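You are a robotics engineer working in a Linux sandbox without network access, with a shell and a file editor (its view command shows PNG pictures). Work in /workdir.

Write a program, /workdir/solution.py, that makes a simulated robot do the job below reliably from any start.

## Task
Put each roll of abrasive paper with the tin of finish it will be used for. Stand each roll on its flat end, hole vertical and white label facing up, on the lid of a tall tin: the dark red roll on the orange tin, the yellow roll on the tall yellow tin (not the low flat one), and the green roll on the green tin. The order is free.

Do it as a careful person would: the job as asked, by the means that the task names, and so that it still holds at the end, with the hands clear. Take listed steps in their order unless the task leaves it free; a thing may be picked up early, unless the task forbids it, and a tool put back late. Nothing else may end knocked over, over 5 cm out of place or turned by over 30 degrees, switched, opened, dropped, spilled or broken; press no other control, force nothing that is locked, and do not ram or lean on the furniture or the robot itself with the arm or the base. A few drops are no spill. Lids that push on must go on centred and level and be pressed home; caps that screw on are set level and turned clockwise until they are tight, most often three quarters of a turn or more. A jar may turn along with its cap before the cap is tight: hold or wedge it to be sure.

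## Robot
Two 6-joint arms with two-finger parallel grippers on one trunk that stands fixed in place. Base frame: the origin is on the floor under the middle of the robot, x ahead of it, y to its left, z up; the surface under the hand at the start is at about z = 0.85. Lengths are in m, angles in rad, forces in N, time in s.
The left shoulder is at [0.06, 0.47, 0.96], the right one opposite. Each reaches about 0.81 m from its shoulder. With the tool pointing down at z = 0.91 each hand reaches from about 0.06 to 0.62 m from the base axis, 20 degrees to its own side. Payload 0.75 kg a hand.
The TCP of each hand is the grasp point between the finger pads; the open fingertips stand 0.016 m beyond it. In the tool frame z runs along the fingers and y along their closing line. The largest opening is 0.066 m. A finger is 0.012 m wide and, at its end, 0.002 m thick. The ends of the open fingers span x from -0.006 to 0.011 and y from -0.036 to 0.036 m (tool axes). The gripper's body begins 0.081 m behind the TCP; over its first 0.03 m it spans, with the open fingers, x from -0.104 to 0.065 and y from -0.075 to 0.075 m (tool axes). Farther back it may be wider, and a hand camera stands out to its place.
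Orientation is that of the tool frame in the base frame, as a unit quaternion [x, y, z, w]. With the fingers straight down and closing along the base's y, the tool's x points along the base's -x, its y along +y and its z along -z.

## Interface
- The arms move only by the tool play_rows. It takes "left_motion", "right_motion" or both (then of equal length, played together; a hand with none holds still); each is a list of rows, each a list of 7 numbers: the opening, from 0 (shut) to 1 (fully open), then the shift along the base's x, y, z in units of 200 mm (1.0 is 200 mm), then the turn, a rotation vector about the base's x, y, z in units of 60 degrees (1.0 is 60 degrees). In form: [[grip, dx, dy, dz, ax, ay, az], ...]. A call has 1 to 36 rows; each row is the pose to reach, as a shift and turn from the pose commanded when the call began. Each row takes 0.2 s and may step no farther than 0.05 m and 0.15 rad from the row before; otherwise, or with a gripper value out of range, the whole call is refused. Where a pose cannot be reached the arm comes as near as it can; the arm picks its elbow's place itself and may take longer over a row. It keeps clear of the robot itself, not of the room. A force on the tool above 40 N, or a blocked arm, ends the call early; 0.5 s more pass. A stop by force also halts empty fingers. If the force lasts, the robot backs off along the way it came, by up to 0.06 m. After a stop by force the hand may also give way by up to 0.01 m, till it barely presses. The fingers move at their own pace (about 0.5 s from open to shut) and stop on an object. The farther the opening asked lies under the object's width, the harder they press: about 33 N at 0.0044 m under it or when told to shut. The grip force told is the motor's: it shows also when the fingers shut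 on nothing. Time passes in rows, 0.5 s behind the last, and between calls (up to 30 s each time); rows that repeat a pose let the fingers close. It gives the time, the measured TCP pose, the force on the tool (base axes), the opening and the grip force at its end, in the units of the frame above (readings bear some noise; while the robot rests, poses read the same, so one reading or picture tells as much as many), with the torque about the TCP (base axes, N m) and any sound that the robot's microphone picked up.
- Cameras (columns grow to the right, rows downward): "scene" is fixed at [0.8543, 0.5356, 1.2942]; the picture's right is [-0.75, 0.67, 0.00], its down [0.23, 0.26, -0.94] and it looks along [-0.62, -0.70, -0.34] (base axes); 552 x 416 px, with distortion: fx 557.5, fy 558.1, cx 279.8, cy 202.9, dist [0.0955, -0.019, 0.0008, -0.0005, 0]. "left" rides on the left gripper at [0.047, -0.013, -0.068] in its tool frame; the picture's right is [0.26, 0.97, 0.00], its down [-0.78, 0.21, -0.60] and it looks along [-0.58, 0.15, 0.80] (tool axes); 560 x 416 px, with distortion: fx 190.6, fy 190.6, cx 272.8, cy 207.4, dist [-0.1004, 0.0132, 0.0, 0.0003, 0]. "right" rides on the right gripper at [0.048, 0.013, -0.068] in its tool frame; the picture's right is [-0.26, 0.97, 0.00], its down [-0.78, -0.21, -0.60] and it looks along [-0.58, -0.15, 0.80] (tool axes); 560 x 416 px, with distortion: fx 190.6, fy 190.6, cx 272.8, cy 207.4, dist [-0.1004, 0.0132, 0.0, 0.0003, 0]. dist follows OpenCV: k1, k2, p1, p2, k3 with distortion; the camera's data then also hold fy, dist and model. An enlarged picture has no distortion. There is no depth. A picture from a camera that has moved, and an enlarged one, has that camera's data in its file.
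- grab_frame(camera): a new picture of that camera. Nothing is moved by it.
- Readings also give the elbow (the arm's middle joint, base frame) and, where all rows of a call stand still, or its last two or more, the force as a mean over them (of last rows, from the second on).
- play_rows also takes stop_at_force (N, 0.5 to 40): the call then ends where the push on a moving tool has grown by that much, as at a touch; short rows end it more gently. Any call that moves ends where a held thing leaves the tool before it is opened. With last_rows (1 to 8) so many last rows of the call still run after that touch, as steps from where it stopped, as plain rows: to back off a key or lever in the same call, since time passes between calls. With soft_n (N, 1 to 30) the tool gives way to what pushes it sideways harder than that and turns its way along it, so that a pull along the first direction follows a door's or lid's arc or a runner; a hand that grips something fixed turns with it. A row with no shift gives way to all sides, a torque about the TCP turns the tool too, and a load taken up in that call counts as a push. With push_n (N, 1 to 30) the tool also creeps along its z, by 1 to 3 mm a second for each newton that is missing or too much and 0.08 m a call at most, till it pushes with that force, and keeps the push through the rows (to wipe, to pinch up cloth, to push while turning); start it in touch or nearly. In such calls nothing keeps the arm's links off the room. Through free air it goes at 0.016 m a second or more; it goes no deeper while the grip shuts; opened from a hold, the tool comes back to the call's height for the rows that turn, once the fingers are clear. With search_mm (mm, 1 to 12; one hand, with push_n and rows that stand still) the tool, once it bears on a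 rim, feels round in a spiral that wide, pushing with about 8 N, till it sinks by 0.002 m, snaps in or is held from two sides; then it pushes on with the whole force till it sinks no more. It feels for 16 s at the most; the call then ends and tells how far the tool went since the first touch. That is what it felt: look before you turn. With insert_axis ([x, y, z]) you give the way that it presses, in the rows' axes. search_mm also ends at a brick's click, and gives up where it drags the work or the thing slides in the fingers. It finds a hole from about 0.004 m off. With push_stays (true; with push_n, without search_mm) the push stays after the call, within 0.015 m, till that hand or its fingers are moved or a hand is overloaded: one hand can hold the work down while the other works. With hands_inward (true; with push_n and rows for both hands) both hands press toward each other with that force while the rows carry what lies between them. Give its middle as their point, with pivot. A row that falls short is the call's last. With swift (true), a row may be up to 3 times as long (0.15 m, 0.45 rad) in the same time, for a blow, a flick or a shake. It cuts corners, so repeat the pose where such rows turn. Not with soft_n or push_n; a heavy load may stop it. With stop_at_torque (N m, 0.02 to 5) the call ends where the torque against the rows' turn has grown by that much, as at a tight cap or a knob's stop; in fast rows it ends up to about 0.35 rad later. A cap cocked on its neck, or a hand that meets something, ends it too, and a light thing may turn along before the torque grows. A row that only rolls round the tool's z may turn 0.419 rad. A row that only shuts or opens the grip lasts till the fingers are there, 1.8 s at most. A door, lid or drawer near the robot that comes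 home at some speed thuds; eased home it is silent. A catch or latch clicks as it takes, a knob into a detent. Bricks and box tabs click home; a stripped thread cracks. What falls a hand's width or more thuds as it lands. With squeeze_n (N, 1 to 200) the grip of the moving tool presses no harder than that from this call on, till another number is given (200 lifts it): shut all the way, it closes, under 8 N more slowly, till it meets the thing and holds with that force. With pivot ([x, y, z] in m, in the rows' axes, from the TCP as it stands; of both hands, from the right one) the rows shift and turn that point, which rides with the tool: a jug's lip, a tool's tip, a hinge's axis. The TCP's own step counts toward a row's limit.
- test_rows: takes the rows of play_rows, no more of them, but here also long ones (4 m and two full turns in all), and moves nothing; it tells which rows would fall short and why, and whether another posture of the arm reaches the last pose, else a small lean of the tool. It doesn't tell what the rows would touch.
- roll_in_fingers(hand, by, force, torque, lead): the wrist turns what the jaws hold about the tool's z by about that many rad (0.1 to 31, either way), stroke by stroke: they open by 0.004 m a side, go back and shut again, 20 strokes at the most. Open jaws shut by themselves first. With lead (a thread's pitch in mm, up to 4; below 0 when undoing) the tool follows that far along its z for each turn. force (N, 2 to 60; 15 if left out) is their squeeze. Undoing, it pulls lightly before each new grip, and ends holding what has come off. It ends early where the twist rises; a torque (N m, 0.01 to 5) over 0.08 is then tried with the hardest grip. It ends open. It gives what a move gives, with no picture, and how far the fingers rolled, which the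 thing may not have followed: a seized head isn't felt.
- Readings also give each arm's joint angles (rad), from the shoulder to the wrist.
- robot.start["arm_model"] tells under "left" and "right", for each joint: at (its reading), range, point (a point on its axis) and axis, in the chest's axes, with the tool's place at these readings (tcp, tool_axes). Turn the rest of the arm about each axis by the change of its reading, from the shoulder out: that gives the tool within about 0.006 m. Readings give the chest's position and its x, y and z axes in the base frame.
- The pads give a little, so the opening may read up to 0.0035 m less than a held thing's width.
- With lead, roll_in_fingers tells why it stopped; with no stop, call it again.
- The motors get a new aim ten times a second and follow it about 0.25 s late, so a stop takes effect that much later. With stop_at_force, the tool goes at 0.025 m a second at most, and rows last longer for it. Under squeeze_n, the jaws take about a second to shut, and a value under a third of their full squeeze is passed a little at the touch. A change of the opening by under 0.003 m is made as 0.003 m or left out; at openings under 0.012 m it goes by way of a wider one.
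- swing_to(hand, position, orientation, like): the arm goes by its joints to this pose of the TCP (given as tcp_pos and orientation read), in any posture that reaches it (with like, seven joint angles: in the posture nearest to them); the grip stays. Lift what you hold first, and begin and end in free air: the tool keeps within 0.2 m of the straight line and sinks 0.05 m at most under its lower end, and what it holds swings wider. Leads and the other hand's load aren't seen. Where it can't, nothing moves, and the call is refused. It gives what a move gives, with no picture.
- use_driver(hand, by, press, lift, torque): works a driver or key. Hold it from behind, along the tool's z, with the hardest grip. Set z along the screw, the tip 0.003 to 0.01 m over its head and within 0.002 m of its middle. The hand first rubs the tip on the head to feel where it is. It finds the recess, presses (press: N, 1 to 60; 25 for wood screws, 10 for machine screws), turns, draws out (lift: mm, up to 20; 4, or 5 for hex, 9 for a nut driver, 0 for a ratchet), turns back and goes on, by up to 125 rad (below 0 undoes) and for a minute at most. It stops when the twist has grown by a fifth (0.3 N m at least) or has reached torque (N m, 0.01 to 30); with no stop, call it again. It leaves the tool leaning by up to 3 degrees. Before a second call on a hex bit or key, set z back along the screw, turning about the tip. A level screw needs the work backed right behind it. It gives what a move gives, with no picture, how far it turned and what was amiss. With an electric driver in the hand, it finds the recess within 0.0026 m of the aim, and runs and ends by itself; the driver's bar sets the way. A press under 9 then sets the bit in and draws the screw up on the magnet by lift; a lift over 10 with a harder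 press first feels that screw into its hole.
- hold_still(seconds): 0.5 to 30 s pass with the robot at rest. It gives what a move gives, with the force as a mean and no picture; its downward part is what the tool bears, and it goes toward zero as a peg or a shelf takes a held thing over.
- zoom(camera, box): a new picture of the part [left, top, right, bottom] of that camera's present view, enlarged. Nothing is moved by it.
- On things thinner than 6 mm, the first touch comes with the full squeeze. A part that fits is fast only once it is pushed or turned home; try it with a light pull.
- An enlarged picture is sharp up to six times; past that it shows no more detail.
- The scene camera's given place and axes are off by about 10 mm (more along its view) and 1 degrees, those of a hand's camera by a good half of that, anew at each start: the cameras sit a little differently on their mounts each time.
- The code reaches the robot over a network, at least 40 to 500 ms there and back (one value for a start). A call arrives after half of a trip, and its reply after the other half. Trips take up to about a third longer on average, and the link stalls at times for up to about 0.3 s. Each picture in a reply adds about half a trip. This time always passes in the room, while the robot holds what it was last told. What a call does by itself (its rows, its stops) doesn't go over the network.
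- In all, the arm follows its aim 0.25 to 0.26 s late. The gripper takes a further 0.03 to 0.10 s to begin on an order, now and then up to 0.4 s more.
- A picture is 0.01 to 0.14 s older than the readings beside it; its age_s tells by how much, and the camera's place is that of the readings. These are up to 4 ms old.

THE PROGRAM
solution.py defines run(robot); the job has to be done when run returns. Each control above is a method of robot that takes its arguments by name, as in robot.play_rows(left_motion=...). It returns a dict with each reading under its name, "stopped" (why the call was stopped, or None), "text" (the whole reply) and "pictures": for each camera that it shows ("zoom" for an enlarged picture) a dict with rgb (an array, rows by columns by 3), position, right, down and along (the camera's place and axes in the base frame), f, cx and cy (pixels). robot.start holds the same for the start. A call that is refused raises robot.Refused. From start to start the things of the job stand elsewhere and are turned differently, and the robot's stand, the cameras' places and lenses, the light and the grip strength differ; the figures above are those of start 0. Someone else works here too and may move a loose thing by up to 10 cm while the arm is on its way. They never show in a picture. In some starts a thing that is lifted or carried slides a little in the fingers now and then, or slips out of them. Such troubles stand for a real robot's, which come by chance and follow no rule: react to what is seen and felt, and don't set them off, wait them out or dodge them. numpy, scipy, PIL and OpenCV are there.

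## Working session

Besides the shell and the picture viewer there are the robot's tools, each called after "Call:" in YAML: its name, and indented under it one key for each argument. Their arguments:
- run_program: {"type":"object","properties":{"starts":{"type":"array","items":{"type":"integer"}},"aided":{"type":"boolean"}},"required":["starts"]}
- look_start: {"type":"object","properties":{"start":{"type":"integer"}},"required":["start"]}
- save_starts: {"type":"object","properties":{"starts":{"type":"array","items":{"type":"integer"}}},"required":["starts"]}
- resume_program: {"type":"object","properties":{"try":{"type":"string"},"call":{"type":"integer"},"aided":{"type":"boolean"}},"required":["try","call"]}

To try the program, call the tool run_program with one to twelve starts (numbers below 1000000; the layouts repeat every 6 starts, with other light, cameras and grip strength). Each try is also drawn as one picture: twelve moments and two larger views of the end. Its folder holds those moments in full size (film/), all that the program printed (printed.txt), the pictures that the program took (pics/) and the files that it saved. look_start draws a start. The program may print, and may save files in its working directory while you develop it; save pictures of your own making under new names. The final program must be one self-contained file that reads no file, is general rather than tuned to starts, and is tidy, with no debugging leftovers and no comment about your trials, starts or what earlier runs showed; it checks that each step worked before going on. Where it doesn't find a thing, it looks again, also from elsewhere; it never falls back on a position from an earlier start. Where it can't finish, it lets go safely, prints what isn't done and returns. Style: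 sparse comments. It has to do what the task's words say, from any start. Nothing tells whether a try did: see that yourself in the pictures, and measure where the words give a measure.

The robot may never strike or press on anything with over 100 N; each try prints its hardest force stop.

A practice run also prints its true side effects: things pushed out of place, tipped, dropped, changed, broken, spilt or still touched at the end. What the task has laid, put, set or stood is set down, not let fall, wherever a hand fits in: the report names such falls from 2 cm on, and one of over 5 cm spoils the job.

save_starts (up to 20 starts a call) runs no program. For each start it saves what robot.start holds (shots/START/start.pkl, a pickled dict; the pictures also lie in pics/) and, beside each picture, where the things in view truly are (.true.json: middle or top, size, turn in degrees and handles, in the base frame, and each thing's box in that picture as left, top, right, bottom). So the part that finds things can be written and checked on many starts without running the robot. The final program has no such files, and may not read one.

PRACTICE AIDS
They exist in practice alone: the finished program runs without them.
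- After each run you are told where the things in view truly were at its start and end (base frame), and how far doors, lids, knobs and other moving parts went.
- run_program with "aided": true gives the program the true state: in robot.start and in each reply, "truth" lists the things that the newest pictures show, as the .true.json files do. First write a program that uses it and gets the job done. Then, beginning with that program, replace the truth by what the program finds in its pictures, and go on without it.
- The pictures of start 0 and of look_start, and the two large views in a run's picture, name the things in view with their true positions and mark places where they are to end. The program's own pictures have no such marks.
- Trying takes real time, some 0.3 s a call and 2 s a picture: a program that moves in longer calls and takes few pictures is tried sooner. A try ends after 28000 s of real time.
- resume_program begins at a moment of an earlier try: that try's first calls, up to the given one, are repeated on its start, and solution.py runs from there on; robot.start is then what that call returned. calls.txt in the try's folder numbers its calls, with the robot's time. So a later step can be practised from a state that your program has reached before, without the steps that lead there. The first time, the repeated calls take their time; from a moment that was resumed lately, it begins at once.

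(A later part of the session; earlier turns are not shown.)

```bash
cd /workdir; cat dev/kin.py dev/vis.py
```

```text
import copy
from collections import Counter

import cv2
import numpy as np
from scipy.spatial.transform import Rotation

UP = np.array([0.0, 0.0, 1.0])


def unit(v):
    return v / np.maximum(np.linalg.norm(v, axis=-1, keepdims=True), 1e-12)


def turn(rotvec):
    return Rotation.from_rotvec(np.reshape(rotvec, (-1, 3))).as_matrix().reshape(np.shape(rotvec) + (3,))


def rotvec(matrix):
    return Rotation.from_matrix(matrix).as_rotvec()


def pose(position, axes):
    T = np.zeros(np.shape(position)[:-1] + (4, 4))
    T[..., :3, :3], T[..., :3, 3], T[..., 3, 3] = axes, position, 1.0
    return T


def apply(T, points):
    return points @ np.swapaxes(T[..., :3, :3], -1, -2) + T[..., None, :3, 3]


def shifted(T, shift):
    return pose(T[..., :3, 3] + shift, T[..., :3, :3])


def between(A, B, n):
    s = np.arange(1, n + 1)[:, None] / n
    return pose(A[:3, 3] + s * (B[:3, 3] - A[:3, 3]), turn(s * rotvec(B[:3, :3] @ A[:3, :3].T)) @ A[:3, :3])


def spin(axis, angles):
    return turn(np.asarray(angles)[..., None] * np.eye(3)[axis])


class Kinematics:
    """Closed-form model of a waist, shoulder, elbow and spherical wrist."""

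    def __init__(self, model, chest):
        points, at = np.array(model["point"]), model["at"]
        self.shoulder = points[1] + chest
        upper, fore = points[3] - points[1], points[5] - points[3]
        self.upper, self.fore = np.linalg.norm(upper), np.linalg.norm(fore)
        self.hand = np.linalg.norm(model["tcp"] - points[5])
        self.crank = at[3] - np.arccos(unit(upper) @ unit(fore))
        self.sign = np.sign(model["axis"][0][2])
        self.limits = np.delete(np.array(model["range"]), 2, axis=0)

    def joints(self, q):
        waist = spin(2, self.sign * q[..., 0])
        elbow = self.shoulder + self.upper * (waist @ spin(1, q[..., 1] + self.crank))[..., 2]
        fore = waist @ spin(1, q[..., 1] + q[..., 2])
        wrist = elbow + self.fore * fore[..., 2]
        axes = fore @ spin(2, self.sign * q[..., 3]) @ spin(1, q[..., 4]) @ spin(2, self.sign * q[..., 5])
        return elbow, wrist, pose(wrist + self.hand * axes[..., 2], axes)

    def forward(self, q):
        return self.joints(q)[2]

    def inverse(self, T):
        """Joint angles, and how far (rad) they stay from the limits and singular postures."""
        w = T[..., :3, 3] - self.hand * T[..., :3, 2] - self.shoulder
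        yaw, out = np.arctan2(w[..., 1], w[..., 0]), np.hypot(w[..., 0], w[..., 1])
        cosine = (out ** 2 + w[..., 2] ** 2 - self.upper ** 2 - self.fore ** 2) / (2 * self.upper * self.fore)
        bend = np.arccos(np.clip(cosine, -1, 1))
        lift = np.arctan2(out, w[..., 2]) - np.arctan2(self.fore * np.sin(bend), self.upper + self.fore * np.cos(bend))
        M = np.swapaxes(spin(2, yaw) @ spin(1, lift + bend), -1, -2) @ T[..., :3, :3]
        q = np.stack([self.sign * yaw, lift - self.crank, bend + self.crank,
                      self.sign * np.arctan2(M[..., 1, 2], M[..., 0, 2]), np.arccos(np.clip(M[..., 2, 2], -1, 1)),
                      self.sign * np.arctan2(M[..., 2, 1], -M[..., 2, 0])], -1)
        slack = np.minimum(q - self.limits[:, 0], self.limits[:, 1] - q).min(-1)
        # With the elbow nearly straight, joint friction reads as a force that stops the arm.
        stretch = np.interp(bend, [0.0, 0.5, 0.7, 3.0], [-0.07, 0.05, 0.45, 3.0])
        return q, np.minimum.reduce([slack, stretch, q[..., 4] - 0.15, 5 * (out - 0.12)])


TABLE_Z = 0.85
ROLL_R, HOLE_R, ROLL_H = 0.050, 0.0254, 0.036
TIN_R, TIN_H = 0.055, 0.118
WRAP_R, WRAP_LOW, WRAP_HIGH = 0.0541, -0.0508, 0.0494
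LID_Z = TABLE_Z + TIN_H

# Typical colours as (ln R/G, ln G/B).
CHROMA = {
    ("roll", "red"): (0.51, 0.15), ("roll", "yellow"): (0.17, 0.54), ("roll", "green"): (-0.27, 0.19),
    ("tin", "red"): (0.63, 0.48), ("tin", "yellow"): (0.19, 0.54), ("tin", "green"): (-0.17, 0.25),
}
SHADE = np.array([0.1, 0.3])  # shadows are lit by the wood and so look warmer


def chroma(rgb):
    log = np.log(np.maximum(rgb, 0) + 6.0)
    return log[..., :2] - log[..., 1:]


def likeness(values, colour, spread=1.0):
    """1 for the same colour, falling off more slowly with saturation than with hue."""
    along = unit(np.array(colour))
    d = values - colour
    return np.exp(-0.5 * ((d @ along / 0.12) ** 2 + (d @ [-along[1], along[0]] / 0.075) ** 2) / spread ** 2)


def perpendiculars(axis, towards):
    first = unit(towards - (towards * axis).sum(-1, keepdims=True) * axis + 1e-7 * np.cross(axis, [0.6, 0.7, 0.3]))
    return first, np.cross(axis, first)


def cylinder_distance(points, centre, axis, radius, height):
    along = (points - centre) @ axis
    side = np.linalg.norm(points - centre - along[..., None] * axis, axis=-1) - radius
    end = np.abs(along) - height / 2
    return np.hypot(np.maximum(side, 0), np.maximum(end, 0)) + np.minimum(np.maximum(side, end), 0)


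def hidden(eyes, points, solids):
    """Whether any of these cylinders lies between the points and the eyes."""
    lines = points[..., None, :] + np.linspace(0.08, 0.95, 14)[:, None] * (eyes - points)[..., None, :]
    blocked = np.zeros(lines.shape[:-2], bool)
    for solid in solids:
        blocked |= (cylinder_distance(lines, *solid) < 0.005).any(-1)
    return blocked


class View:
    """A picture with its camera, and a mask of where the fingers leave the view free."""

    def __init__(self, picture):
        self.rgb = cv2.GaussianBlur(picture["rgb"].astype(np.float32), (0, 0), 0.7)
        self.chroma = chroma(cv2.GaussianBlur(self.rgb, (0, 0), 0.9))
        axes = np.stack([picture["right"], picture["down"], picture["along"]], -1)
        self.place(pose(np.array(picture["position"]), turn(rotvec(axes))))
        self.f, self.fy = picture["f"], picture.get("fy", picture["f"])
        self.cx, self.cy = picture["cx"], picture["cy"]
        self.dist = picture.get("dist", np.zeros(5))
        self.free = np.zeros(self.rgb.shape[:2], np.float32)
        self.free[3:-3, 3:-3] = 1

    def place(self, T):
        self.pose, self.eye = T, T[:3, 3]

    def cooled(self, warmth):
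        """The picture as it would be under a light that is so much less warm."""
        view = copy.copy(self)
        view.rgb = self.rgb * np.exp([-warmth[0], 0, warmth[1]]).astype(np.float32)
        view.chroma = chroma(cv2.GaussianBlur(view.rgb, (0, 0), 0.9))
        return view

    def project(self, points):
        p = (points - self.eye) @ self.pose[:3, :3]
        depth = np.maximum(p[..., 2], 1e-4)
        x, y = p[..., 0] / depth, p[..., 1] / depth
        k1, k2, p1, p2, k3 = self.dist
        r2 = np.minimum(x * x + y * y, 6.0)
        gain = 1 + r2 * (k1 + r2 * (k2 + r2 * k3))
        u = self.cx + self.f * (x * gain + 2 * p1 * x * y + p2 * (r2 + 2 * x * x))
        v = self.cy + self.fy * (y * gain + 2 * p2 * x * y + p1 * (r2 + 2 * y * y))
        return np.clip(np.stack([u, v], -1), -3000, 3000)

    def sample(self, image, points):
        uv = self.project(points).astype(np.float32)
        flat = np.resize(uv, (uv.size // 2048 + 1, 1024, 2))
        out = cv2.remap(image.astype(np.float32, copy=False), flat, None, cv2.INTER_LINEAR)
        return out.reshape((-1,) + image.shape[2:])[:uv.size // 2].reshape(uv.shape[:-1] + image.shape[2:])

    def hide(self, points):
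        hull = cv2.convexHull(self.project(points).astype(np.int32))
        cv2.fillConvexPoly(self.free, hull, 0)
        cv2.polylines(self.free, [hull], True, 0, 5)


def outline(kind, centre, axis, eye, n):
    """Points on the border of a thing's coloured surface, their outward normals and whether they face the eye."""
    centre, axis = centre[..., None, :], axis[..., None, :]
    first, second = perpendiculars(axis, eye - centre)
    height = ((eye - centre) * axis).sum(-1, keepdims=True)
    radius = ROLL_R if kind == "roll" else WRAP_R
    graze = np.arccos(np.minimum(radius / np.maximum(((eye - centre) * first).sum(-1, keepdims=True), 1e-6), 1))
    parts = []

    def arc(angles, r, level, outward, valid=True):
        radial = np.cos(angles) * first + np.sin(angles) * second
        parts.append((centre + r * radial + level * axis, np.cross(axis, radial), outward(radial), valid))

    def sides(low, high, m):
        for angle in (graze, -graze):
            radial = np.cos(angle) * first + np.sin(angle) * second
            parts.append((centre + radius * radial + np.linspace(low, high, m)[:, None] * axis, axis, radial, graze > 0.3))

    s = (np.arange(n)[:, None] + 0.5) / n * 2 - 1
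    if kind == "roll":
        near = np.where(height > 0, 0.5, -0.5) * ROLL_H
        face_seen = np.abs(height) > ROLL_H / 2
        front = np.abs(s * np.pi) < graze
        level = np.where(front, -near, near)
        folded = (np.sign(s) - s) * np.pi * graze / (np.pi - graze)
        arc(np.where(front | face_seen, s * np.pi, folded), ROLL_R, level, lambda radial: ROLL_R * radial + level * axis)
        ring = (np.arange(2 * n // 3)[:, None] + 0.5) / (2 * n // 3) * 2 * np.pi
        arc(ring, HOLE_R, near, lambda radial: -radial, face_seen & (np.abs(height) - ROLL_H / 2 > 0.2 * np.linalg.norm(eye - centre, axis=-1, keepdims=True)))
        sides(-0.3 * ROLL_H, 0.3 * ROLL_H, max(2, n // 12))
    else:
        arc(s[::2] * graze * 0.95, WRAP_R, WRAP_HIGH, lambda radial: axis, graze > 0.3)
        arc(s[::2] * graze * 0.95, WRAP_R, WRAP_LOW, lambda radial: -axis, graze > 0.3)
        sides(WRAP_LOW + 0.01, WRAP_HIGH - 0.01, n // 4)
    points, tangent, hint, valid = (np.concatenate([np.broadcast_to(part[i], part[0].shape) for part in parts], -2) for i in range(4))
    normal = unit(np.cross(tangent, points - eye))
    return points, normal * np.sign((normal * hint).sum(-1, keepdims=True)), valid[..., 0]


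def find_edges(view, points, normals, reach, weigh):
    """Offset (m) and strength of the best edge along each normal, and the size of a pixel there."""
    pixel = 1e-3 / np.maximum(np.linalg.norm(view.project(points + 1e-3 * normals) - view.project(points), axis=-1), 1e-3)
    step = np.maximum(reach / 12, 0.4 * pixel)
    line = points[:, None] + (np.arange(-19, 20) * step[:, None])[..., None] * normals[:, None]
    rgb = view.sample(view.rgb, line)
    inner = (rgb[:, :25] + rgb[:, 1:26] + rgb[:, 2:27]) / 3
    outer = (rgb[:, 12:37] + rgb[:, 13:38] + rgb[:, 14:39]) / 3
    slope = np.linalg.norm(rgb[:, 9:34] + rgb[:, 8:33] - rgb[:, 6:31] - rgb[:, 5:30], axis=-1)
    peak = np.zeros(slope.shape, bool)
    peak[:, 1:-1] = (slope[:, 1:-1] >= slope[:, :-2]) & (slope[:, 1:-1] > slope[:, 2:])
    contrast = slope / (np.linalg.norm(inner, axis=-1) + 30)
    strength = peak * contrast / (contrast + 0.15) * weigh(inner, outer)
    best = np.clip((strength * np.exp(-0.5 * (np.arange(-12, 13) / 11) ** 2)).argmax(1), 1, 23)
    row = np.arange(len(points))
    a, b, c = slope[row, best - 1], slope[row, best], slope[row, best + 1]
    offset = (best - 12 + np.clip(0.5 * (a - c) / np.minimum(a - 2 * b + c, -1e-6), -0.5, 0.5)) * step
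    found = points + offset[:, None] * normals
    free = (view.sample(view.free, points) > 0.99) & (view.sample(view.free, found) > 0.99)
    return offset, strength[row, best], pixel, free


def robust_solve(jacobian, offset, weight, scale, prior, prior_offset):
    x, w = np.zeros(jacobian.shape[1]), weight / (1 + (offset / (3 * scale)) ** 2)
    for _ in range(6):
        A = jacobian.T * (w / scale ** 2)
        x = np.linalg.solve(A @ jacobian + prior.T @ prior, A @ offset + prior.T @ prior_offset)
        w = weight / (1 + ((offset - jacobian @ x) / scale) ** 2) ** 2
    return x


class Thing:
    """A roll or tin; a roll's axis points out of its labelled end once that is known."""

    def __init__(self, kind, colour, centre, axis, score=0.0):
        self.kind, self.colour, self.centre, self.axis, self.score = kind, colour, centre, axis, score
        self.key, self.labelled, self.doubt = (kind, colour), False, np.inf

    def moved(self, T):
        thing = copy.copy(self)
        thing.centre, thing.axis = T[:3, :3] @ self.centre + T[:3, 3], T[:3, :3] @ self.axis
        return thing

    def solid(self):
        return (self.centre, self.axis) + ((ROLL_R, ROLL_H) if self.kind == "roll" else (TIN_R, TIN_H))

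    def facing(self, direction):
        thing = copy.copy(self)
        thing.axis = self.axis if self.axis @ direction >= 0 else -self.axis
        return thing


def fit(view, guess, tilt_sd):
    """Pulls the outline of the guess onto the picture's edges; the score is the share of it that then lies on them."""
    centre, axis = guess.centre, guess.axis
    typical = np.array(CHROMA[guess.kind, guess.colour])
    for reach in (0.010, 0.007, 0.005, 0.003, 0.002, 0.0015, 0.0015):
        points, normals, valid = outline(guess.kind, centre, axis, view.eye, 96)
        points, normals = points[valid], normals[valid]
        inside = points - 0.005 * normals
        rgb = view.sample(view.rgb, inside)[view.sample(view.free, inside) > 0.99]
        seen, bright = chroma(rgb), rgb.sum(-1)
        dim = bright < 0.6 * np.percentile(np.r_[bright, 0], 90)
        keep = np.maximum(likeness(seen, typical, 1.6), dim * likeness(seen - SHADE, typical, 1.6)) > 0.15
        if keep.sum() < 12:
            return Thing(guess.kind, guess.colour, centre, axis)
        owns = [np.median(half, 0) for half in np.array_split(seen[keep][np.argsort(bright[keep])], 2)]

        def like(colours, spread):
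            return np.maximum(*(likeness(chroma(colours), own, spread) for own in owns))

        offset, strength, pixel, free = find_edges(view, points, normals, reach, lambda inner, outer: like(inner, 1.2) * (1 - 0.85 * like(outer, 0.8)))
        a, b = perpendiculars(axis, np.array([1.0, 0, 0]))
        lever = np.cross(points - centre, normals)
        jacobian = np.column_stack([normals, lever @ a, lever @ b])
        drift = np.cross(axis, guess.axis)
        x = robust_solve(jacobian, offset, strength * free, np.maximum(0.8 * pixel, reach / 4),
                         np.diag([40, 40, 40, 1 / tilt_sd, 1 / tilt_sd]), np.array([0, 0, 0, drift @ a, drift @ b]) / tilt_sd)
        centre, axis = centre + x[:3], turn(x[3] * a + x[4] * b) @ axis
    miss = (offset - jacobian @ x) / np.maximum(pixel, 0.0007)
    hit = np.exp(-0.5 * miss ** 2) * np.minimum(strength / 0.3, 1) * free
    return Thing(guess.kind, guess.colour, centre, axis, hit.sum() / max(free.sum(), 0.5 * len(free)) * likeness(np.array(owns), typical, 4.0).max())


def rough_scores(view, kind, colour, centres, axes):
    like = cv2.GaussianBlur(likeness(view.chroma, CHROMA[kind, colour], 1.2).astype(np.float32), (0, 0), 1.0)
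    scores = []
    for i in range(0, len(centres), 4000):
        points, normals, valid = outline(kind, centres[i:i + 4000], axes[i:i + 4000], view.eye, 18)
        valid = valid & (view.sample(view.free, points) > 0.99)
        gain = view.sample(like, points - 0.008 * normals) - 0.8 * view.sample(like, points + 0.008 * normals)
        scores.append((gain * valid).sum(-1) / np.maximum(valid.sum(-1), 0.75 * valid.shape[-1]))
    return np.concatenate(scores)


def best_fit(view, key, centres, axes, tilt_sd, tries):
    best = Thing(*key, np.zeros(3), UP)
    if len(centres):
        scores = rough_scores(view, *key, centres, axes)
        for _ in range(tries):
            i = scores.argmax()
            if scores[i] < 0.1:
                break
            best = max(best, fit(view, Thing(*key, centres[i], axes[i]), tilt_sd), key=lambda t: t.score)
            scores[(np.linalg.norm(centres - centres[i], axis=-1) < 0.03) & (np.abs(axes @ axes[i]) > 0.88)] = 0
    return best


def search_near(view, guess, within, tilt):
    """Best match near a guess whose place is known to within so many metres and its axis to within this tilt."""
    span = np.linspace(-within, within, 2 * int(np.ceil(within / 0.006)) + 1)
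    ray = guess.centre - view.eye
    a, b = perpendiculars(unit(ray), UP)
    rays = (ray + span[:, None, None] * a + span[:, None] * b).reshape(-1, 3)
    centres = view.eye + np.concatenate([rays * (1 + k * within / np.linalg.norm(ray)) for k in (-0.6, 0, 0.6)])
    a, b = perpendiculars(guess.axis, np.array([0.6, 0.8, 0]))
    axes = np.array([guess.axis] + [turn(tilt * d) @ guess.axis for d in (a, -a, b, -b) if tilt > 0.1])
    best = best_fit(view, guess.key, np.repeat(centres, len(axes), 0), np.tile(axes, (len(centres), 1)), tilt, tries=4)
    return max(best, fit(view, guess, tilt), key=lambda t: t.score)


def track(view, roll, within, tilt):
    """A roll whose place is about known, even if all that shows of it is in shade."""
    best = search_near(view, roll, within, tilt)
    if best.score < 0.6:
        best = max(best, search_near(view.cooled(SHADE), roll, within, tilt), key=lambda t: t.score)
    return best.facing(roll.axis)


def face_on(view, roll):
    """How squarely the camera sees a flat end: 0 from the side, 1 along the hole."""
    ray = view.eye - roll.centre
    return (abs(ray @ roll.axis) - ROLL_H / 2) / np.linalg.norm(ray)


def label_side(view, roll, solids):
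    """The roll's axis pointing out of its labelled end, or None if this picture doesn't tell."""
    axis = roll.axis * np.sign((view.eye - roll.centre) @ roll.axis)
    if face_on(view, roll) < 0.3:
        return None
    a, b = perpendiculars(axis, np.array([0.6, 0.8, 0]))
    angles = np.arange(90)[:, None, None] * np.pi / 45
    points = roll.centre + ROLL_H / 2 * axis + np.linspace(0.031, 0.045, 8)[:, None] * (np.cos(angles) * a + np.sin(angles) * b)
    rgb = view.sample(view.rgb, points)
    free = (view.sample(view.free, points) > 0.99) & ~hidden(view.eye, points, solids)
    if free.mean() < 0.3:
        return None
    own = np.median(chroma(rgb[free]), 0)
    white = free & (chroma(rgb) @ own < 0.55 * own @ own) & (rgb.min(-1) > 1.4 * np.median(rgb[free].min(-1)))
    patch = max(np.roll(white, k, 0)[:11].mean() for k in range(90))
    if patch > 0.2:
        return axis
    plain = free & (likeness(chroma(rgb), own, 1.3) > 0.3)
    if patch < 0.05 and min(np.roll(plain, k, 0)[:11].mean() for k in range(90)) > 0.6:
        return -axis
    return None


def rest_height(axis):
    return ROLL_H / 2 * np.abs(axis[..., 2]) + ROLL_R * np.hypot(axis[..., 0], axis[..., 1])


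def search(view, kind, colour, around=(0.48, 0.0), within=0.65):
    """Best match for a tin standing on the bench, or for a roll lying there in any way or on a lid."""
    span = np.arange(-within, within, 0.01)
    grid = np.stack(np.meshgrid(around[0] + span, around[1] + span), -1).reshape(-1, 2)
    grid = grid[(grid[:, 0] > 0.15) & (grid[:, 0] < 0.85)]
    like = likeness(view.chroma, CHROMA[kind, colour], 1.2) * view.free
    stances = [(TABLE_Z + TIN_H / 2, UP[None])]
    if kind == "roll":
        stances = [(TABLE_Z + ROLL_H / 2, UP[None]), (LID_Z + ROLL_H / 2, UP[None])]
        for tilt, count, sweep in ((0.4, 7, 2), (0.8, 12, 2), (1.2, 14, 2), (np.pi / 2, 8, 1)):
            axes = spin(2, np.arange(count) / count * sweep * np.pi) @ [np.sin(tilt), 0, np.cos(tilt)]
            stances.append((TABLE_Z + rest_height(axes[0]), axes))
    centres, axes = [], []
    for height, options in stances:
        spots = np.column_stack([grid, np.full(len(grid), height)])
        a, b = perpendiculars(unit(spots - view.eye), np.array([0.3, 0.9, 0.1]))
        share = np.mean([view.sample(like, spots + 0.032 * (np.cos(t) * a + np.sin(t) * b)) for t in np.arange(10) * np.pi / 5], 0)
        order = np.argsort(-share)[:500]
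        spots = spots[order[share[order] > 0.15]]
        centres.append(np.repeat(spots, len(options), 0))
        axes.append(np.tile(options, (len(spots), 1)))
    return best_fit(view, (kind, colour), np.concatenate(centres), np.concatenate(axes), 0.3 if kind == "roll" else 0.03, tries=8)


# Straight edges of a finger that the hand camera sees, in tool axes, with y measured from the pad.
FINGER_EDGES = np.array([
    [[0.0073, 0.0020, 0.016], [0.0134, 0.0147, -0.014]],
    [[0.0073, 0.0, 0.016], [-0.0023, 0.0, 0.016]],
    [[-0.0023, 0.0, 0.016], [-0.0182, 0.0043, -0.028]],
])


def on_fingers(points, width):
    points = points + [0, width / 2, 0]
    return np.stack([points * [1, -1, 1], points])


def finger_outline(T, width, eye):
    s = np.concatenate([np.linspace(0.06, 1, 24), np.linspace(0.25, 0.8, 6), np.linspace(0.06, 1, 24)])[:, None]
    start, end = np.repeat(FINGER_EDGES, (24, 6, 24), 0).transpose(1, 0, 2)
    points, ahead, core = (apply(T, on_fingers(p, width).reshape(-1, 3)) for p in (
        start + s * (end - start), start + (s + 1) * (end - start), start * 0 + [0.002, 0.004, 0]))
    normals = unit(np.cross(ahead - points, points - eye))
    return points, normals * np.sign((normals * (points - core)).sum(-1, keepdims=True))


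def locate_fingers(view, T, width):
    """Pose of the hand as its own camera sees it, given the pose T that was read, and the share of edges found."""
    points, normals = finger_outline(T, width, view.eye)
    span = np.arange(-0.018, 0.0181, 0.0018)
    shifts = np.stack(np.meshgrid(span, span, span), -1).reshape(-1, 1, 3)
    bright = np.log(cv2.GaussianBlur(view.rgb.mean(-1), (0, 0), 1.5) + 15)
    step = view.sample(bright, (points + 0.0016 * normals)[::2] + shifts) - view.sample(bright, (points - 0.0016 * normals)[::2] + shifts)
    seen = shifted(T, shifts[np.tanh(2 * step).mean(-1).argmax(), 0])
    for reach in (0.003, 0.002, 0.0015, 0.001, 0.001):
        points, normals = finger_outline(seen, width, view.eye)
        offset, strength, pixel, free = find_edges(
            view, points, normals, reach, lambda inner, outer: np.clip(outer.sum(-1) / (inner.sum(-1) + 30) - 1, 0, 1))
        jacobian = np.column_stack([normals, np.cross(points - seen[:3, 3], normals)])
        drift = np.r_[T[:3, 3] - seen[:3, 3], rotvec(T[:3, :3] @ seen[:3, :3].T)]
        stiffness = np.diag([100, 100, 100, 400, 400, 400])
        x = robust_solve(jacobian, offset, strength * free, np.maximum(pixel, reach / 4), stiffness, stiffness @ drift)
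        seen = pose(seen[:3, 3] + x[:3], turn(x[3:]) @ seen[:3, :3])
    return seen, np.mean((np.abs(offset - jacobian @ x) < 1.5 * pixel) & (strength > 0.3))
```

```bash
cd /workdir; cat dev/hand.py; sed -n 1,300p dev/job.py
```

```text
OPENING = 0.066
TIP = np.array([0.0025, 0.0, 0.016])
HALF_TIP, TAPER = 0.0048, 0.35

# The hand as spheres (x, y, z, radius) in tool axes; the fingers' y is measured from the pad.
FINGER_BALLS = np.array([[0.0025, 0.002, 0.011, 0.006], [0.0025, 0.006, -0.002, 0.012], [0.003, 0.011, -0.02, 0.018],
                         [0.017, 0.012, -0.038, 0.017], [-0.01, 0.012, -0.038, 0.017]])
BODY_BALLS = np.array([[0, y, -0.072, 0.028] for y in (-0.058, -0.02, 0.02, 0.058)]
                      + [[0.05, 0, -0.085, 0.026], [-0.093, 0, -0.11, 0.036], [-0.05, 0, -0.11, 0.022],
                         [0, 0, -0.11, 0.038], [0, 0, -0.155, 0.042]])
FINGER_HULLS = [
    np.array([[0.0075, 0, 0.016], [-0.003, 0, 0.016], [0.0075, 0.002, 0.016], [0.0155, 0.003, -0.022], [0.0155, 0.019, -0.022],
              [-0.016, 0.004, -0.022], [-0.016, 0.019, -0.022]]),
    np.array([[x, y, z] for x, z in ((0.015, -0.022), (0.023, -0.029), (0.026, -0.037), (0.019, -0.075), (-0.018, -0.075), (-0.018, -0.028))
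              for y in (0.004, 0.026)]),
]


class Trouble(Exception):
    pass


class Hand:
    def __init__(self, robot, name):
        self.robot, self.name = robot, name
        self.kin = Kinematics(robot.start["arm_model"][name], np.array(robot.start["chest position"]))
        self.side = np.sign(self.kin.shoulder[1])
        self.grip, self.load, self.engaged, self.shunned = 1.0, None, False, []
        self.read(robot.start)
        self.command, self.synced = self.pose, False
        self.mount = np.linalg.inv(self.pose) @ View(robot.start["pictures"][name]).pose
        self.camera, self.camera_score = self.mount, 0.0
        self.view(robot.start["pictures"][name])
        self.resting = self.kin.inverse(pose(np.array([0.33, 0.36 * self.side, 1.17]), spin(0, -0.25 * self.side) @ spin(1, np.pi - 0.1)))[0]

    def read(self, reply):
        self.q = np.delete(reply[self.name + "_joint angles"], 2)
        self.pose = pose(np.array(reply[self.name + "_tcp_pos"]), Rotation.from_quat(reply[self.name + "_orientation"]).as_matrix())
        self.width = reply[self.name + "_width"]

    def view(self, picture):
        """The picture in axes in which the fingers truly are where the hand is read, with the fingers masked."""
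        view = View(picture)
        tool = view.pose @ np.linalg.inv(self.mount)
        if self.camera_score < 0.93 and self.load is None and self.width > 0.04:
            seen, score = locate_fingers(view, tool, self.width)
            if score > self.camera_score:
                self.camera, self.camera_score = np.linalg.inv(seen) @ view.pose, score
        view.place(tool @ self.camera)
        self.mask(view, tool)
        view.tool = tool
        return view

    def mask(self, view, tool):
        for hull in FINGER_HULLS:
            for finger in on_fingers(hull, self.width):
                view.hide(apply(tool, finger))

    def look(self):
        return self.view(self.robot.grab_frame(camera=self.name)["pictures"][self.name])

    def balls(self, q, load=None):
        """Centres and radii of spheres round fingers, load, hand and arm, and how many come before the hand's body."""
        local = [np.column_stack([f, FINGER_BALLS[:, 3]]) for f in on_fingers(FINGER_BALLS[:, :3], OPENING if load is None else 0.04)]
        if load is not None:
            a, b = perpendiculars(load.axis, np.array([0.6, 0.8, 0]))
            local.append([[*(load.centre + 0.035 * (np.cos(t) * a + np.sin(t) * b)), 0.02] for t in np.arange(10) * np.pi / 5])
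        low = sum(map(len, local))
        local = np.concatenate(local + [BODY_BALLS])
        elbow, wrist, T = self.kin.joints(q)
        arm = [elbow + s * (wrist - elbow) for s in np.linspace(0, 1, 6)] + [elbow + s * (self.kin.shoulder - elbow) for s in (0.25, 0.5)]
        return np.concatenate([apply(T, local[:, :3]), np.stack(arm, -2)], -2), np.r_[local[:, 3], [0.042] * len(arm)], low

    def dead_band(self, q):
        """Reading minus command at which each joint starts to move forward, and backward, against friction and weight."""
        out = np.linalg.norm((self.kin.joints(q)[1] - self.kin.shoulder)[:2])
        return np.array([-0.002, 0.004, -0.003, -0.002, 0.001, -0.002]), np.array([0.002, 0.094 * out, 0.012, 0.002, 0.005, 0.002])

    def play(self, poses, **options):
        while len(poses):
            turns = rotvec(poses[:36, :3, :3] @ self.command[:3, :3].T)
            wide = np.linalg.norm(turns, axis=1) > 2.4
            n = wide.argmax() + 1 if wide.any() else len(turns)
            rows = np.column_stack([np.full(n, self.grip), (poses[:n, :3, 3] - self.command[:3, 3]) / 0.2, turns[:n] / (np.pi / 3)])
            reply = self.robot.play_rows(**{self.name + "_motion": rows.tolist()}, **options)
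            self.read(reply)
            self.command, poses = poses[n - 1], poses[n:]
            if reply["stopped"]:
                self.command = self.pose
                raise Trouble(f"the {self.name} hand was stopped: {reply['stopped']}")

    def sync(self):
        """Makes the commanded pose known again; needs free air."""
        q = self.q - np.mean(self.dead_band(self.q), 0)
        T = self.kin.forward(q)
        try:
            self.read(self.robot.swing_to(hand=self.name, position=T[:3, 3].tolist(), like=np.insert(q, 2, 0).tolist(),
                                          orientation=Rotation.from_matrix(T[:3, :3]).as_quat().tolist()))
            self.command, self.synced = T, True
        except self.robot.Refused:
            pass

    def follow(self, waypoints, pace=0.03, fine=False, **options):
        """Moves through joint waypoints, leading each joint by its dead band."""
        corners = np.vstack([self.q, waypoints])
        dense = np.concatenate([np.linspace(a, b, 24, endpoint=False) for a, b in zip(corners, corners[1:])] + [corners[-1:]])
        T = self.kin.forward(dense)
        effort = np.maximum(np.linalg.norm(np.diff(T[:, :3, 3], axis=0), axis=1) / pace,
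                            np.linalg.norm(rotvec(T[1:, :3, :3] @ np.swapaxes(T[:-1, :3, :3], 1, 2)), axis=1) / 0.11)
        clock = np.r_[0, np.cumsum(effort + 1e-9)]
        steps = np.ones(int(clock[-1]) + 2)
        steps[[0, -1]] = 0.5
        path = np.column_stack([np.interp(np.cumsum(steps) / steps.sum() * clock[-1], clock, column) for column in dense.T])
        lag = start = self.q - self.kin.inverse(self.command)[0]
        rows, before, last = [], self.q, self.command
        for q in path:
            low, high = self.dead_band(q)
            if fine:
                low, high = np.minimum(low, start), np.maximum(high, start)
            share = np.clip(np.abs(q - before) * len(path) / 0.003, 0, 1)
            lag = lag + share * (np.where(q > before, low, high) - lag)
            T = self.kin.forward(q - lag)
            size = max(np.linalg.norm(T[:3, 3] - last[:3, 3]) / 0.047, np.linalg.norm(rotvec(T[:3, :3] @ last[:3, :3].T)) / 0.135)
            rows.extend(between(last, T, int(size) + 1))
            before, last = q, T
        self.play(np.array(rows + [last]), **options)

    def glide(self, T, pace=0.012, tolerance=0.002, corrections=2, **options):
        """Moves the tool in a straight line and corrects what the readings show to be left."""
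        for attempt in range(corrections + 1):
            path, slack = self.kin.inverse(between(self.pose, T, 8))
            if slack[-1] < -0.02 or np.abs(np.diff(np.vstack([self.q, path]), axis=0)).max() > 0.5:
                raise Trouble(f"the {self.name} hand can't reach there")
            self.follow(path, pace, fine=attempt > 0, **options)
            if np.linalg.norm(self.pose[:3, 3] - T[:3, 3]) < tolerance:
                break

    def set_opening(self, width):
        self.grip = min(width / OPENING, 1.0)
        self.play(np.array([self.command] * 3))

    def raised(self, q, height):
        """The posture with the tool so much higher, and nearer to the shoulder if need be, as a list of one or none."""
        T = self.kin.forward(q)
        inward = unit((self.kin.shoulder - T[:3, 3]) * [1, 1, 0])
        for pull in (0, 0.5, 1.0):
            p, slack = self.kin.inverse(shifted(T, height * (UP + pull * inward)))
            if slack > 0.05 and np.abs(p - q).max() < 1.2:
                return [p]
        return []

    def lift(self, height):
        for q in self.raised(self.q, height):
            self.glide(self.kin.forward(q), corrections=0)
        self.engaged = False

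    def release(self, width):
        self.set_opening(width)
        self.load, self.engaged = None, True
        try:
            self.glide(shifted(self.pose, -0.07 * self.pose[:3, 2]), corrections=0)
        except Trouble:
            self.lift(0.06)
        self.engaged = False


COLOURS = ("green", "red", "yellow")
TINS = [("tin", colour) for colour in COLOURS]
SURE = {"roll": 0.68, "tin": 0.6}
CLUTTER_Z = TABLE_Z + 0.03
STAND_OFF = 0.075
ENTRY_WIDTH = 0.056
SPOTS = np.array([[x, y, TABLE_Z] for x in np.arange(0.31, 0.45, 0.02) for y in np.arange(-0.26, 0.27, 0.02)])

# Lean (rad) and depth of fingers that pinch a roll's wall, and a cost for the shallow holds.
WALL_GRIPS = [(0.0, 0.019, 0.1), (0.3, 0.016, 0.0), (0.43, 0.0125, 0.15), (0.55, 0.01, 0.35), (-0.4, 0.013, 0.6)]
NOT_FOUND, TOO_FAR = "the roll or its tin was not found", "the roll or its tin is out of reach"
GIVE_WAY = (NOT_FOUND, TOO_FAR)


def flat(v):
    return v * [1, 1, 0]


def angle_between(a, b):
    return np.arccos(np.clip(a @ b, -1, 1))


def align(a, b):
    return turn(perpendiculars(a, b)[1] * angle_between(a, b))


def backed(T, distance):
    return shifted(T, -distance * T[..., :3, 2])


def poses_holding(load, centre, axis, count=72):
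    """Tool poses, all round the axis, that bring a held roll to this centre and axis."""
    axes = turn(np.arange(count)[:, None] * 2 * np.pi / count * axis) @ align(load.axis, axis)
    return pose(centre - axes @ load.centre, axes)


def nearest_holding(load, centre, axis, T):
    axes = align(T[:3, :3] @ load.axis, axis) @ T[:3, :3]
    return pose(centre - axes @ load.centre, axes)


def wall_grip(colour, lean, depth, side):
    """The roll in tool axes, label towards the hand, with one finger in the hole and one outside."""
    axis, ahead = np.array([np.sin(lean), 0, -np.cos(lean)]), np.array([np.cos(lean), 0, np.sin(lean)])
    front, back = (HALF_TIP * np.cos(lean) + (depth + s * HALF_TIP * np.sin(lean)) * max(np.tan(TAPER + s * lean), 0) for s in (-1, 1))
    across = (ROLL_R + np.sqrt(HOLE_R ** 2 - (front + back) ** 2 / 4)) / 2
    return Thing("roll", colour, TIP + (depth - ROLL_H / 2) * axis + (front - back) / 2 * ahead + [0, side * across, 0], axis)


def wall_grips(colour):
    return [(wall_grip(colour, lean, depth, side), cost) for lean, depth, cost in WALL_GRIPS for side in (-1, 1)]


def other_grips(colour):
    """Holds that can't set the roll down label up: by the plain end, or across both ends."""
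    return ([(load.facing(-load.axis), cost) for load, cost in wall_grips(colour)]
            + [(Thing("roll", colour, TIP + [0, 0, ROLL_R - 0.026], np.array([0.0, side, 0])), 0.3) for side in (-1, 1)])


def grip_kind(load):
    return "across" if abs(load.axis[1]) > 0.7 else "label" if load.axis[2] < 0 else "plain"


def entry_width(load):
    return OPENING if grip_kind(load) == "across" else ENTRY_WIDTH


def levelling(view, tins):
    """Small turn about the camera and lift that make the tins in this view stand upright on the bench."""
    rows, wanted = [np.diag([1 / 0.06, 1 / 0.06, 1 / 0.012])], [np.zeros(3)]
    for tin in tins:
        lever = tin.centre - view.eye
        trust = 0.25 / np.linalg.norm(lever)
        rows.append(trust * np.array([[0, 1 / 0.03, 0], [-1 / 0.03, 0, 0], np.array([lever[1], -lever[0], 1]) / 0.004]))
        wanted.append(trust * np.array([*(-tin.axis[:2] / 0.03), (TABLE_Z + TIN_H / 2 - tin.centre[2]) / 0.004]))
    x = np.linalg.lstsq(np.vstack(rows), np.concatenate(wanted), rcond=None)[0]
    axes = turn([x[0], x[1], 0])
    return pose(view.eye - axes @ view.eye + x[2] * UP, axes)


def on_lid(tin):
    return tin.centre + (TIN_H + ROLL_H) / 2 * UP


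def tilted_centre(goal, up, axis):
    """Where a roll with this axis has to touch down so that it tips onto the goal; its low edge slips back a little."""
    downhill, tilt = perpendiculars(up, axis)[0], angle_between(up, axis)
    edge = goal + (ROLL_R - 0.022 * tilt) * downhill - ROLL_H / 2 * up
    return edge + align(up, axis) @ (ROLL_H / 2 * up - ROLL_R * downhill)


class Approach:
    """Where a held roll has to go, in its hand's axes, as the other hand's camera sees it from one place."""

    def __init__(self, hand):
        self.hand, self.offset, self.score, self.votes = hand, None, 0.0, []
        self.goal = self.up = self.ray = self.height = self.aim = None

    def update(self, view, place, sureness):
        """Finds the roll in a levelled picture that shows its place; False if it doesn't show well."""
        held = self.hand.load.moved(self.hand.pose)
        guess = track(view, held, 0.045, 0.03) if self.offset is None else held.moved(self.offset)
        self.hand.mask(view, shifted(self.hand.pose, guess.centre - held.centre))
        roll = track(view, guess, 0.012, 0.03)
        note("  held", round(roll.score, 2), (1000 * (roll.centre - held.centre)).round(1), roll.axis.round(3), held.axis.round(3))
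        if roll.score < 0.55 or angle_between(roll.axis, held.axis) > 0.3:
            return False
        if roll.score > self.score:
            R = align(held.axis, roll.axis)
            self.offset, self.score = pose(roll.centre - R @ held.centre, R), roll.score
        roll = roll.moved(view.level)
        R = align(roll.axis, held.axis)
        goal, self.up, self.ray = held.centre + R @ (place - roll.centre), R @ UP, R @ unit(roll.centre - view.eye)
        # Distance is the least certain part of a fit, so the best pictures so far decide it.
        self.votes = [vote for vote in self.votes if np.linalg.norm(np.cross(vote[0] - goal, self.ray)) < 0.022]
        self.votes.append((goal, (roll.score * sureness) ** 12))
        goals, weights = zip(*self.votes)
        self.goal = goal + (np.average(goals, 0, weights) - goal) @ self.ray * self.ray
        self.height = (held.centre - self.goal) @ self.up + ROLL_H / 2 - rest_height(roll.axis)
        return True

    def fix_distance(self, rise=0.0):
        """Slides the goal along the line of sight until it is so much higher, and keeps it at that distance."""
        self.goal = self.goal + rise / min(self.ray @ self.up, -0.3) * self.ray
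        self.height -= rise
        self.votes = [(self.goal, 1e3)]

    def landed(self):
        """Whether the roll stopped short of the height that it was lowered to, which then tells the true height."""
        if self.aim is None or self.height < self.aim + 0.005:
            return False
        self.fix_distance(self.height - np.clip(self.height, -0.003, 0.003))
        return True


class Bench:
    """What is known of the things on the bench, and how the arms move and look among them."""

    def __init__(self, robot):
        self.robot = robot
        self.hands = [Hand(robot, "left"), Hand(robot, "right")]
        self.things, self.hints, self.props = {}, {}, []

    def other(self, hand):
        return self.hands[hand is self.hands[0]]

    def solids(self, skip=()):
        return [(prop, UP, 0.04, 0.07) for prop in self.props] + [thing.solid() for key, thing in self.things.items() if key not in skip]

    def room(self, spots):
        """How much free space a roll would have round it at these spots on the bench."""
        return np.min([np.ones(len(spots))] + [cylinder_distance(spots + 0.04 * UP, *solid) for solid in self.solids()], 0) - ROLL_R

    def clearance(self, hand, q, load=None, skip=(), partner=(), margin=0.025, guided=False):
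        """Least distance of the arm, hand and load from everything known, for postures q."""
        centres, radii, low = hand.balls(q, load)
        floor = np.where(np.arange(len(radii)) < low, TABLE_Z - 0.03, CLUTTER_Z)
        gap = np.minimum(centres[..., 2] - floor, 0.80 - centres[..., 0])
        for solid in self.solids(skip):
            gap = np.minimum(gap, cylinder_distance(centres, *solid))
        other = self.other(hand)
        for posture in partner:
            there, sizes, _ = other.balls(posture, other.load if margin else None)
            apart = np.sqrt(np.maximum((centres ** 2).sum(-1)[..., None] + (there ** 2).sum(-1) - 2 * centres @ there.T, 0))
            gap = np.minimum(gap, (apart - sizes).min(-1) - margin)
        # Fingers that a camera guides need only a third of the room.
        return ((gap - radii) * np.where(np.arange(len(radii)) < low * guided, 3, 1)).min(-1)

    def travel(self, hand, goal):
        """Goes to a posture by the shortest of some routes that keep well above the things on the bench."""
        if not hand.synced:
            hand.sync()
        if np.abs(goal - hand.q).max() < 0.03:
            return
        starts, ends = ([[]] + [hand.raised(q, height) for height in (0.04, 0.09, 0.15)] for q in (hand.q, goal))
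        best = None
        for route in [a + via + b + [goal] for a in starts for b in ends for via in ([], [hand.resting])]:
            corners = np.vstack([hand.q, route])
            path = np.concatenate([np.linspace(a, b, int(np.abs(b - a).max() / 0.06) + 3) for a, b in zip(corners, corners[1:])])
            gap = self.clearance(hand, path, hand.load, partner=[self.other(hand).q])
            centres, radii, _ = hand.balls(path, hand.load)
            step = np.linalg.norm(np.diff(centres, axis=0), axis=-1).max(-1)
            sweep = np.linalg.norm(np.diff(centres[..., :2], axis=0), axis=-1)
            too_low = np.maximum(LID_Z + 0.025 + radii - centres[1:, :, 2], 0)
            cost = step.sum() + step @ np.maximum(0.05 - gap[1:], 0) * 150 + (sweep * too_low).max(-1).sum() * 100
            if gap.min() > min(0.012, gap[0] - 0.003, gap[-1] - 0.003) and (best is None or cost < best[0]):
                best = cost, route
        if best is None:
            raise Trouble(f"no free way for the {hand.name} arm")
        hand.follow(best[1])

    def rest(self, hand):
        self.travel(hand, hand.resting)

    def viewpoints(self, hand, target, elevation, distance, facing=None, partner=(), avoid=()):
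        """Postures from which the hand's camera has a free view of the target, best first, and their costs."""
        az, el, far, roll = (g.ravel() for g in np.meshgrid(
            np.arange(18) * np.pi / 9, np.unique(np.clip(elevation + np.array([-0.2, 0, 0.2, 0.45]), 0.3, 1.5)),
            distance * np.array([0.9, 1.1, 1.4]), np.arange(8) * np.pi / 4))
        axes = spin(2, az) @ spin(1, np.pi / 2 + el) @ spin(2, roll)
        eyes = target - far[:, None] * axes[..., 2]
        axes = axes @ spin(1, 0.2)
        q, slack = hand.kin.inverse(pose(eyes - axes @ hand.camera[:3, 3], axes))
        cost = 3 * np.abs(el - elevation) + 4 * np.abs(far / distance - 1) + 0.35 * np.abs(q - hand.q).sum(-1)
        if facing is not None:
            cost += 10 * np.maximum(0.62 - unit(eyes - target) @ facing, 0)
        for eye in avoid:
            cost += 30 * np.maximum(0.15 - np.linalg.norm(eyes - eye, axis=-1), 0)
        keep = slack > 0.25
        q, eyes, cost = q[keep], eyes[keep], cost[keep]
        other = self.other(hand)
        gap = self.clearance(hand, q, partner=[other.q, *partner])
        aims = target + np.array([[0, 0, 0.02], [0, 0, -0.045], [0.045, 0, 0], [-0.045, 0, 0], [0, 0.045, 0], [0, -0.045, 0]])
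        centres, radii, low = other.balls(other.q)
        solids = [(centre, UP, 0.9 * radius, 1.8 * radius) for centre, radius in zip(centres[low:], radii[low:])]
        solids += [solid for solid in self.solids() if np.linalg.norm(flat(solid[0] - target)) > 0.05]
        cost += 8 * hidden(eyes[:, None], aims, solids).mean(-1) + 40 * np.maximum(0.06 - gap, 0)
        return [(cost[i], hand, q[i]) for i in np.argsort(cost) if gap[i] > 0.03][:4]

    def go_look(self, hands, target, elevation, distance, **options):
        """A picture of the target by whichever of these hands is free and best placed."""
        places = [p for hand in hands if hand.load is None for p in self.viewpoints(hand, target, elevation, distance, **options)]
        for _, hand, q in sorted(places, key=lambda place: place[0]):
            try:
                self.travel(hand, q)
            except Trouble:
                continue
            return hand.look()
        raise Trouble("no place to look from")

    def find(self, view, key):
        """The thing in the view's own axes, or None; it is sought first where it was seen last."""
        known, needed = self.things.get(key), SURE[key[0]]
        if known is None:
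            best = search(view, *key)
        else:
            best = search_near(view, known, 0.04, 0.2 if key[0] == "roll" else 0.08)
            if best.score < needed + 0.1:
                best = max(best, search(view, *key, known.centre, 0.15), key=lambda t: t.score)
            if np.linalg.norm(best.centre - known.centre) < 0.035 and abs(best.axis @ known.axis) > 0.97:
                needed -= 0.2
        note("  find", key, round(best.score, 2), best.centre.round(3), best.axis.round(2))
        if best.kind == "tin":
            possible = abs(best.centre[2] - TIN_H / 2 - TABLE_Z) < 0.05 and best.axis[2] > 0.97
        else:
            possible = TABLE_Z - 0.05 < best.centre[2] - rest_height(best.axis) < LID_Z + 0.09
        if possible and best.score > needed and np.linalg.norm(best.centre - view.eye) < 0.55 and (best.kind == "tin" or face_on(view, best) > 0.2):
            return best
        if possible and best.score > max(0.4, self.hints.get(key, best).score - 1e-6):
            self.hints[key] = best
        return None

    def observe(self, view, rolls=()):
        """Finds the tins and these rolls in a picture, levels them and remembers those seen from near."""
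        found = [thing for thing in (self.find(view, key) for key in [*TINS, *rolls]) if thing]
        view.level = levelling(view, [thing for thing in found if thing.kind == "tin"])
        seen = {}
        for thing in found:
            known, far = self.things.get(thing.key), np.linalg.norm(thing.centre - view.eye)
            same = known is not None and np.linalg.norm(known.centre - thing.centre) < 0.04 and abs(known.axis @ thing.axis) > 0.9
            if thing.kind == "roll":
                label = label_side(view, thing, [tin.solid() for tin in found if tin.kind == "tin"] + self.solids([thing.key]))
                thing = thing.facing(label if label is not None else known.axis if same else UP)
                thing.labelled = label is not None or (same and known.labelled)
            seen[thing.key] = thing = thing.moved(view.level)
            thing.doubt = far - 0.5 * thing.score
            if not same or thing.doubt < known.doubt + 0.1 or thing.labelled > known.labelled:
                self.remember(thing)
        return seen

    def forget_props(self, around, within):
        self.props = [prop for prop in self.props if np.linalg.norm(prop - around) > within]

    def remember(self, thing):
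        self.forget_props(thing.centre, 0.055)
        thing = copy.copy(thing)
        if thing.kind == "tin":
            thing.centre, thing.axis = np.r_[thing.centre[:2], TABLE_Z + TIN_H / 2], UP
        else:
            thing.centre = np.r_[thing.centre[:2], max(thing.centre[2], TABLE_Z + rest_height(thing.axis) - 0.004)]
        if thing.kind == "roll" and 0.2 < abs(thing.axis[2]) < 0.95 and thing.centre[2] < LID_Z:
            # A slanting roll leans on something, which stays there when the roll is gone.
            prop = flat(thing.centre - 0.068 * unit(flat(thing.facing(UP).axis))) + (TABLE_Z + 0.035) * UP
            self.forget_props(prop, 0.06)
            self.props.append(prop)
        self.things[thing.key] = thing

    def survey(self, keys):
        """Looks over the bench, from more and more places, until all of these things are found."""
        places = [(0.43, 0.13, 1.25), (0.36, 0.2, 0.9), (0.56, 0.18, 1.25), (0.4, 0.4, 1.1), (0.3, 0.02, 1.2), (0.64, 0.05, 1.0)]
        sweeps = [([hand], np.array([x, y * hand.side, 0.9]), elevation, 0.33) for x, y, elevation in places for hand in self.hands]
        eyes = []
        for turn_number in range(18):
            missing = [key for key in keys if key not in self.things]
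            if not missing or not sweeps:
                return
            if turn_number == 2:
                scene = View(self.robot.grab_frame(camera="scene")["pictures"]["scene"])
```

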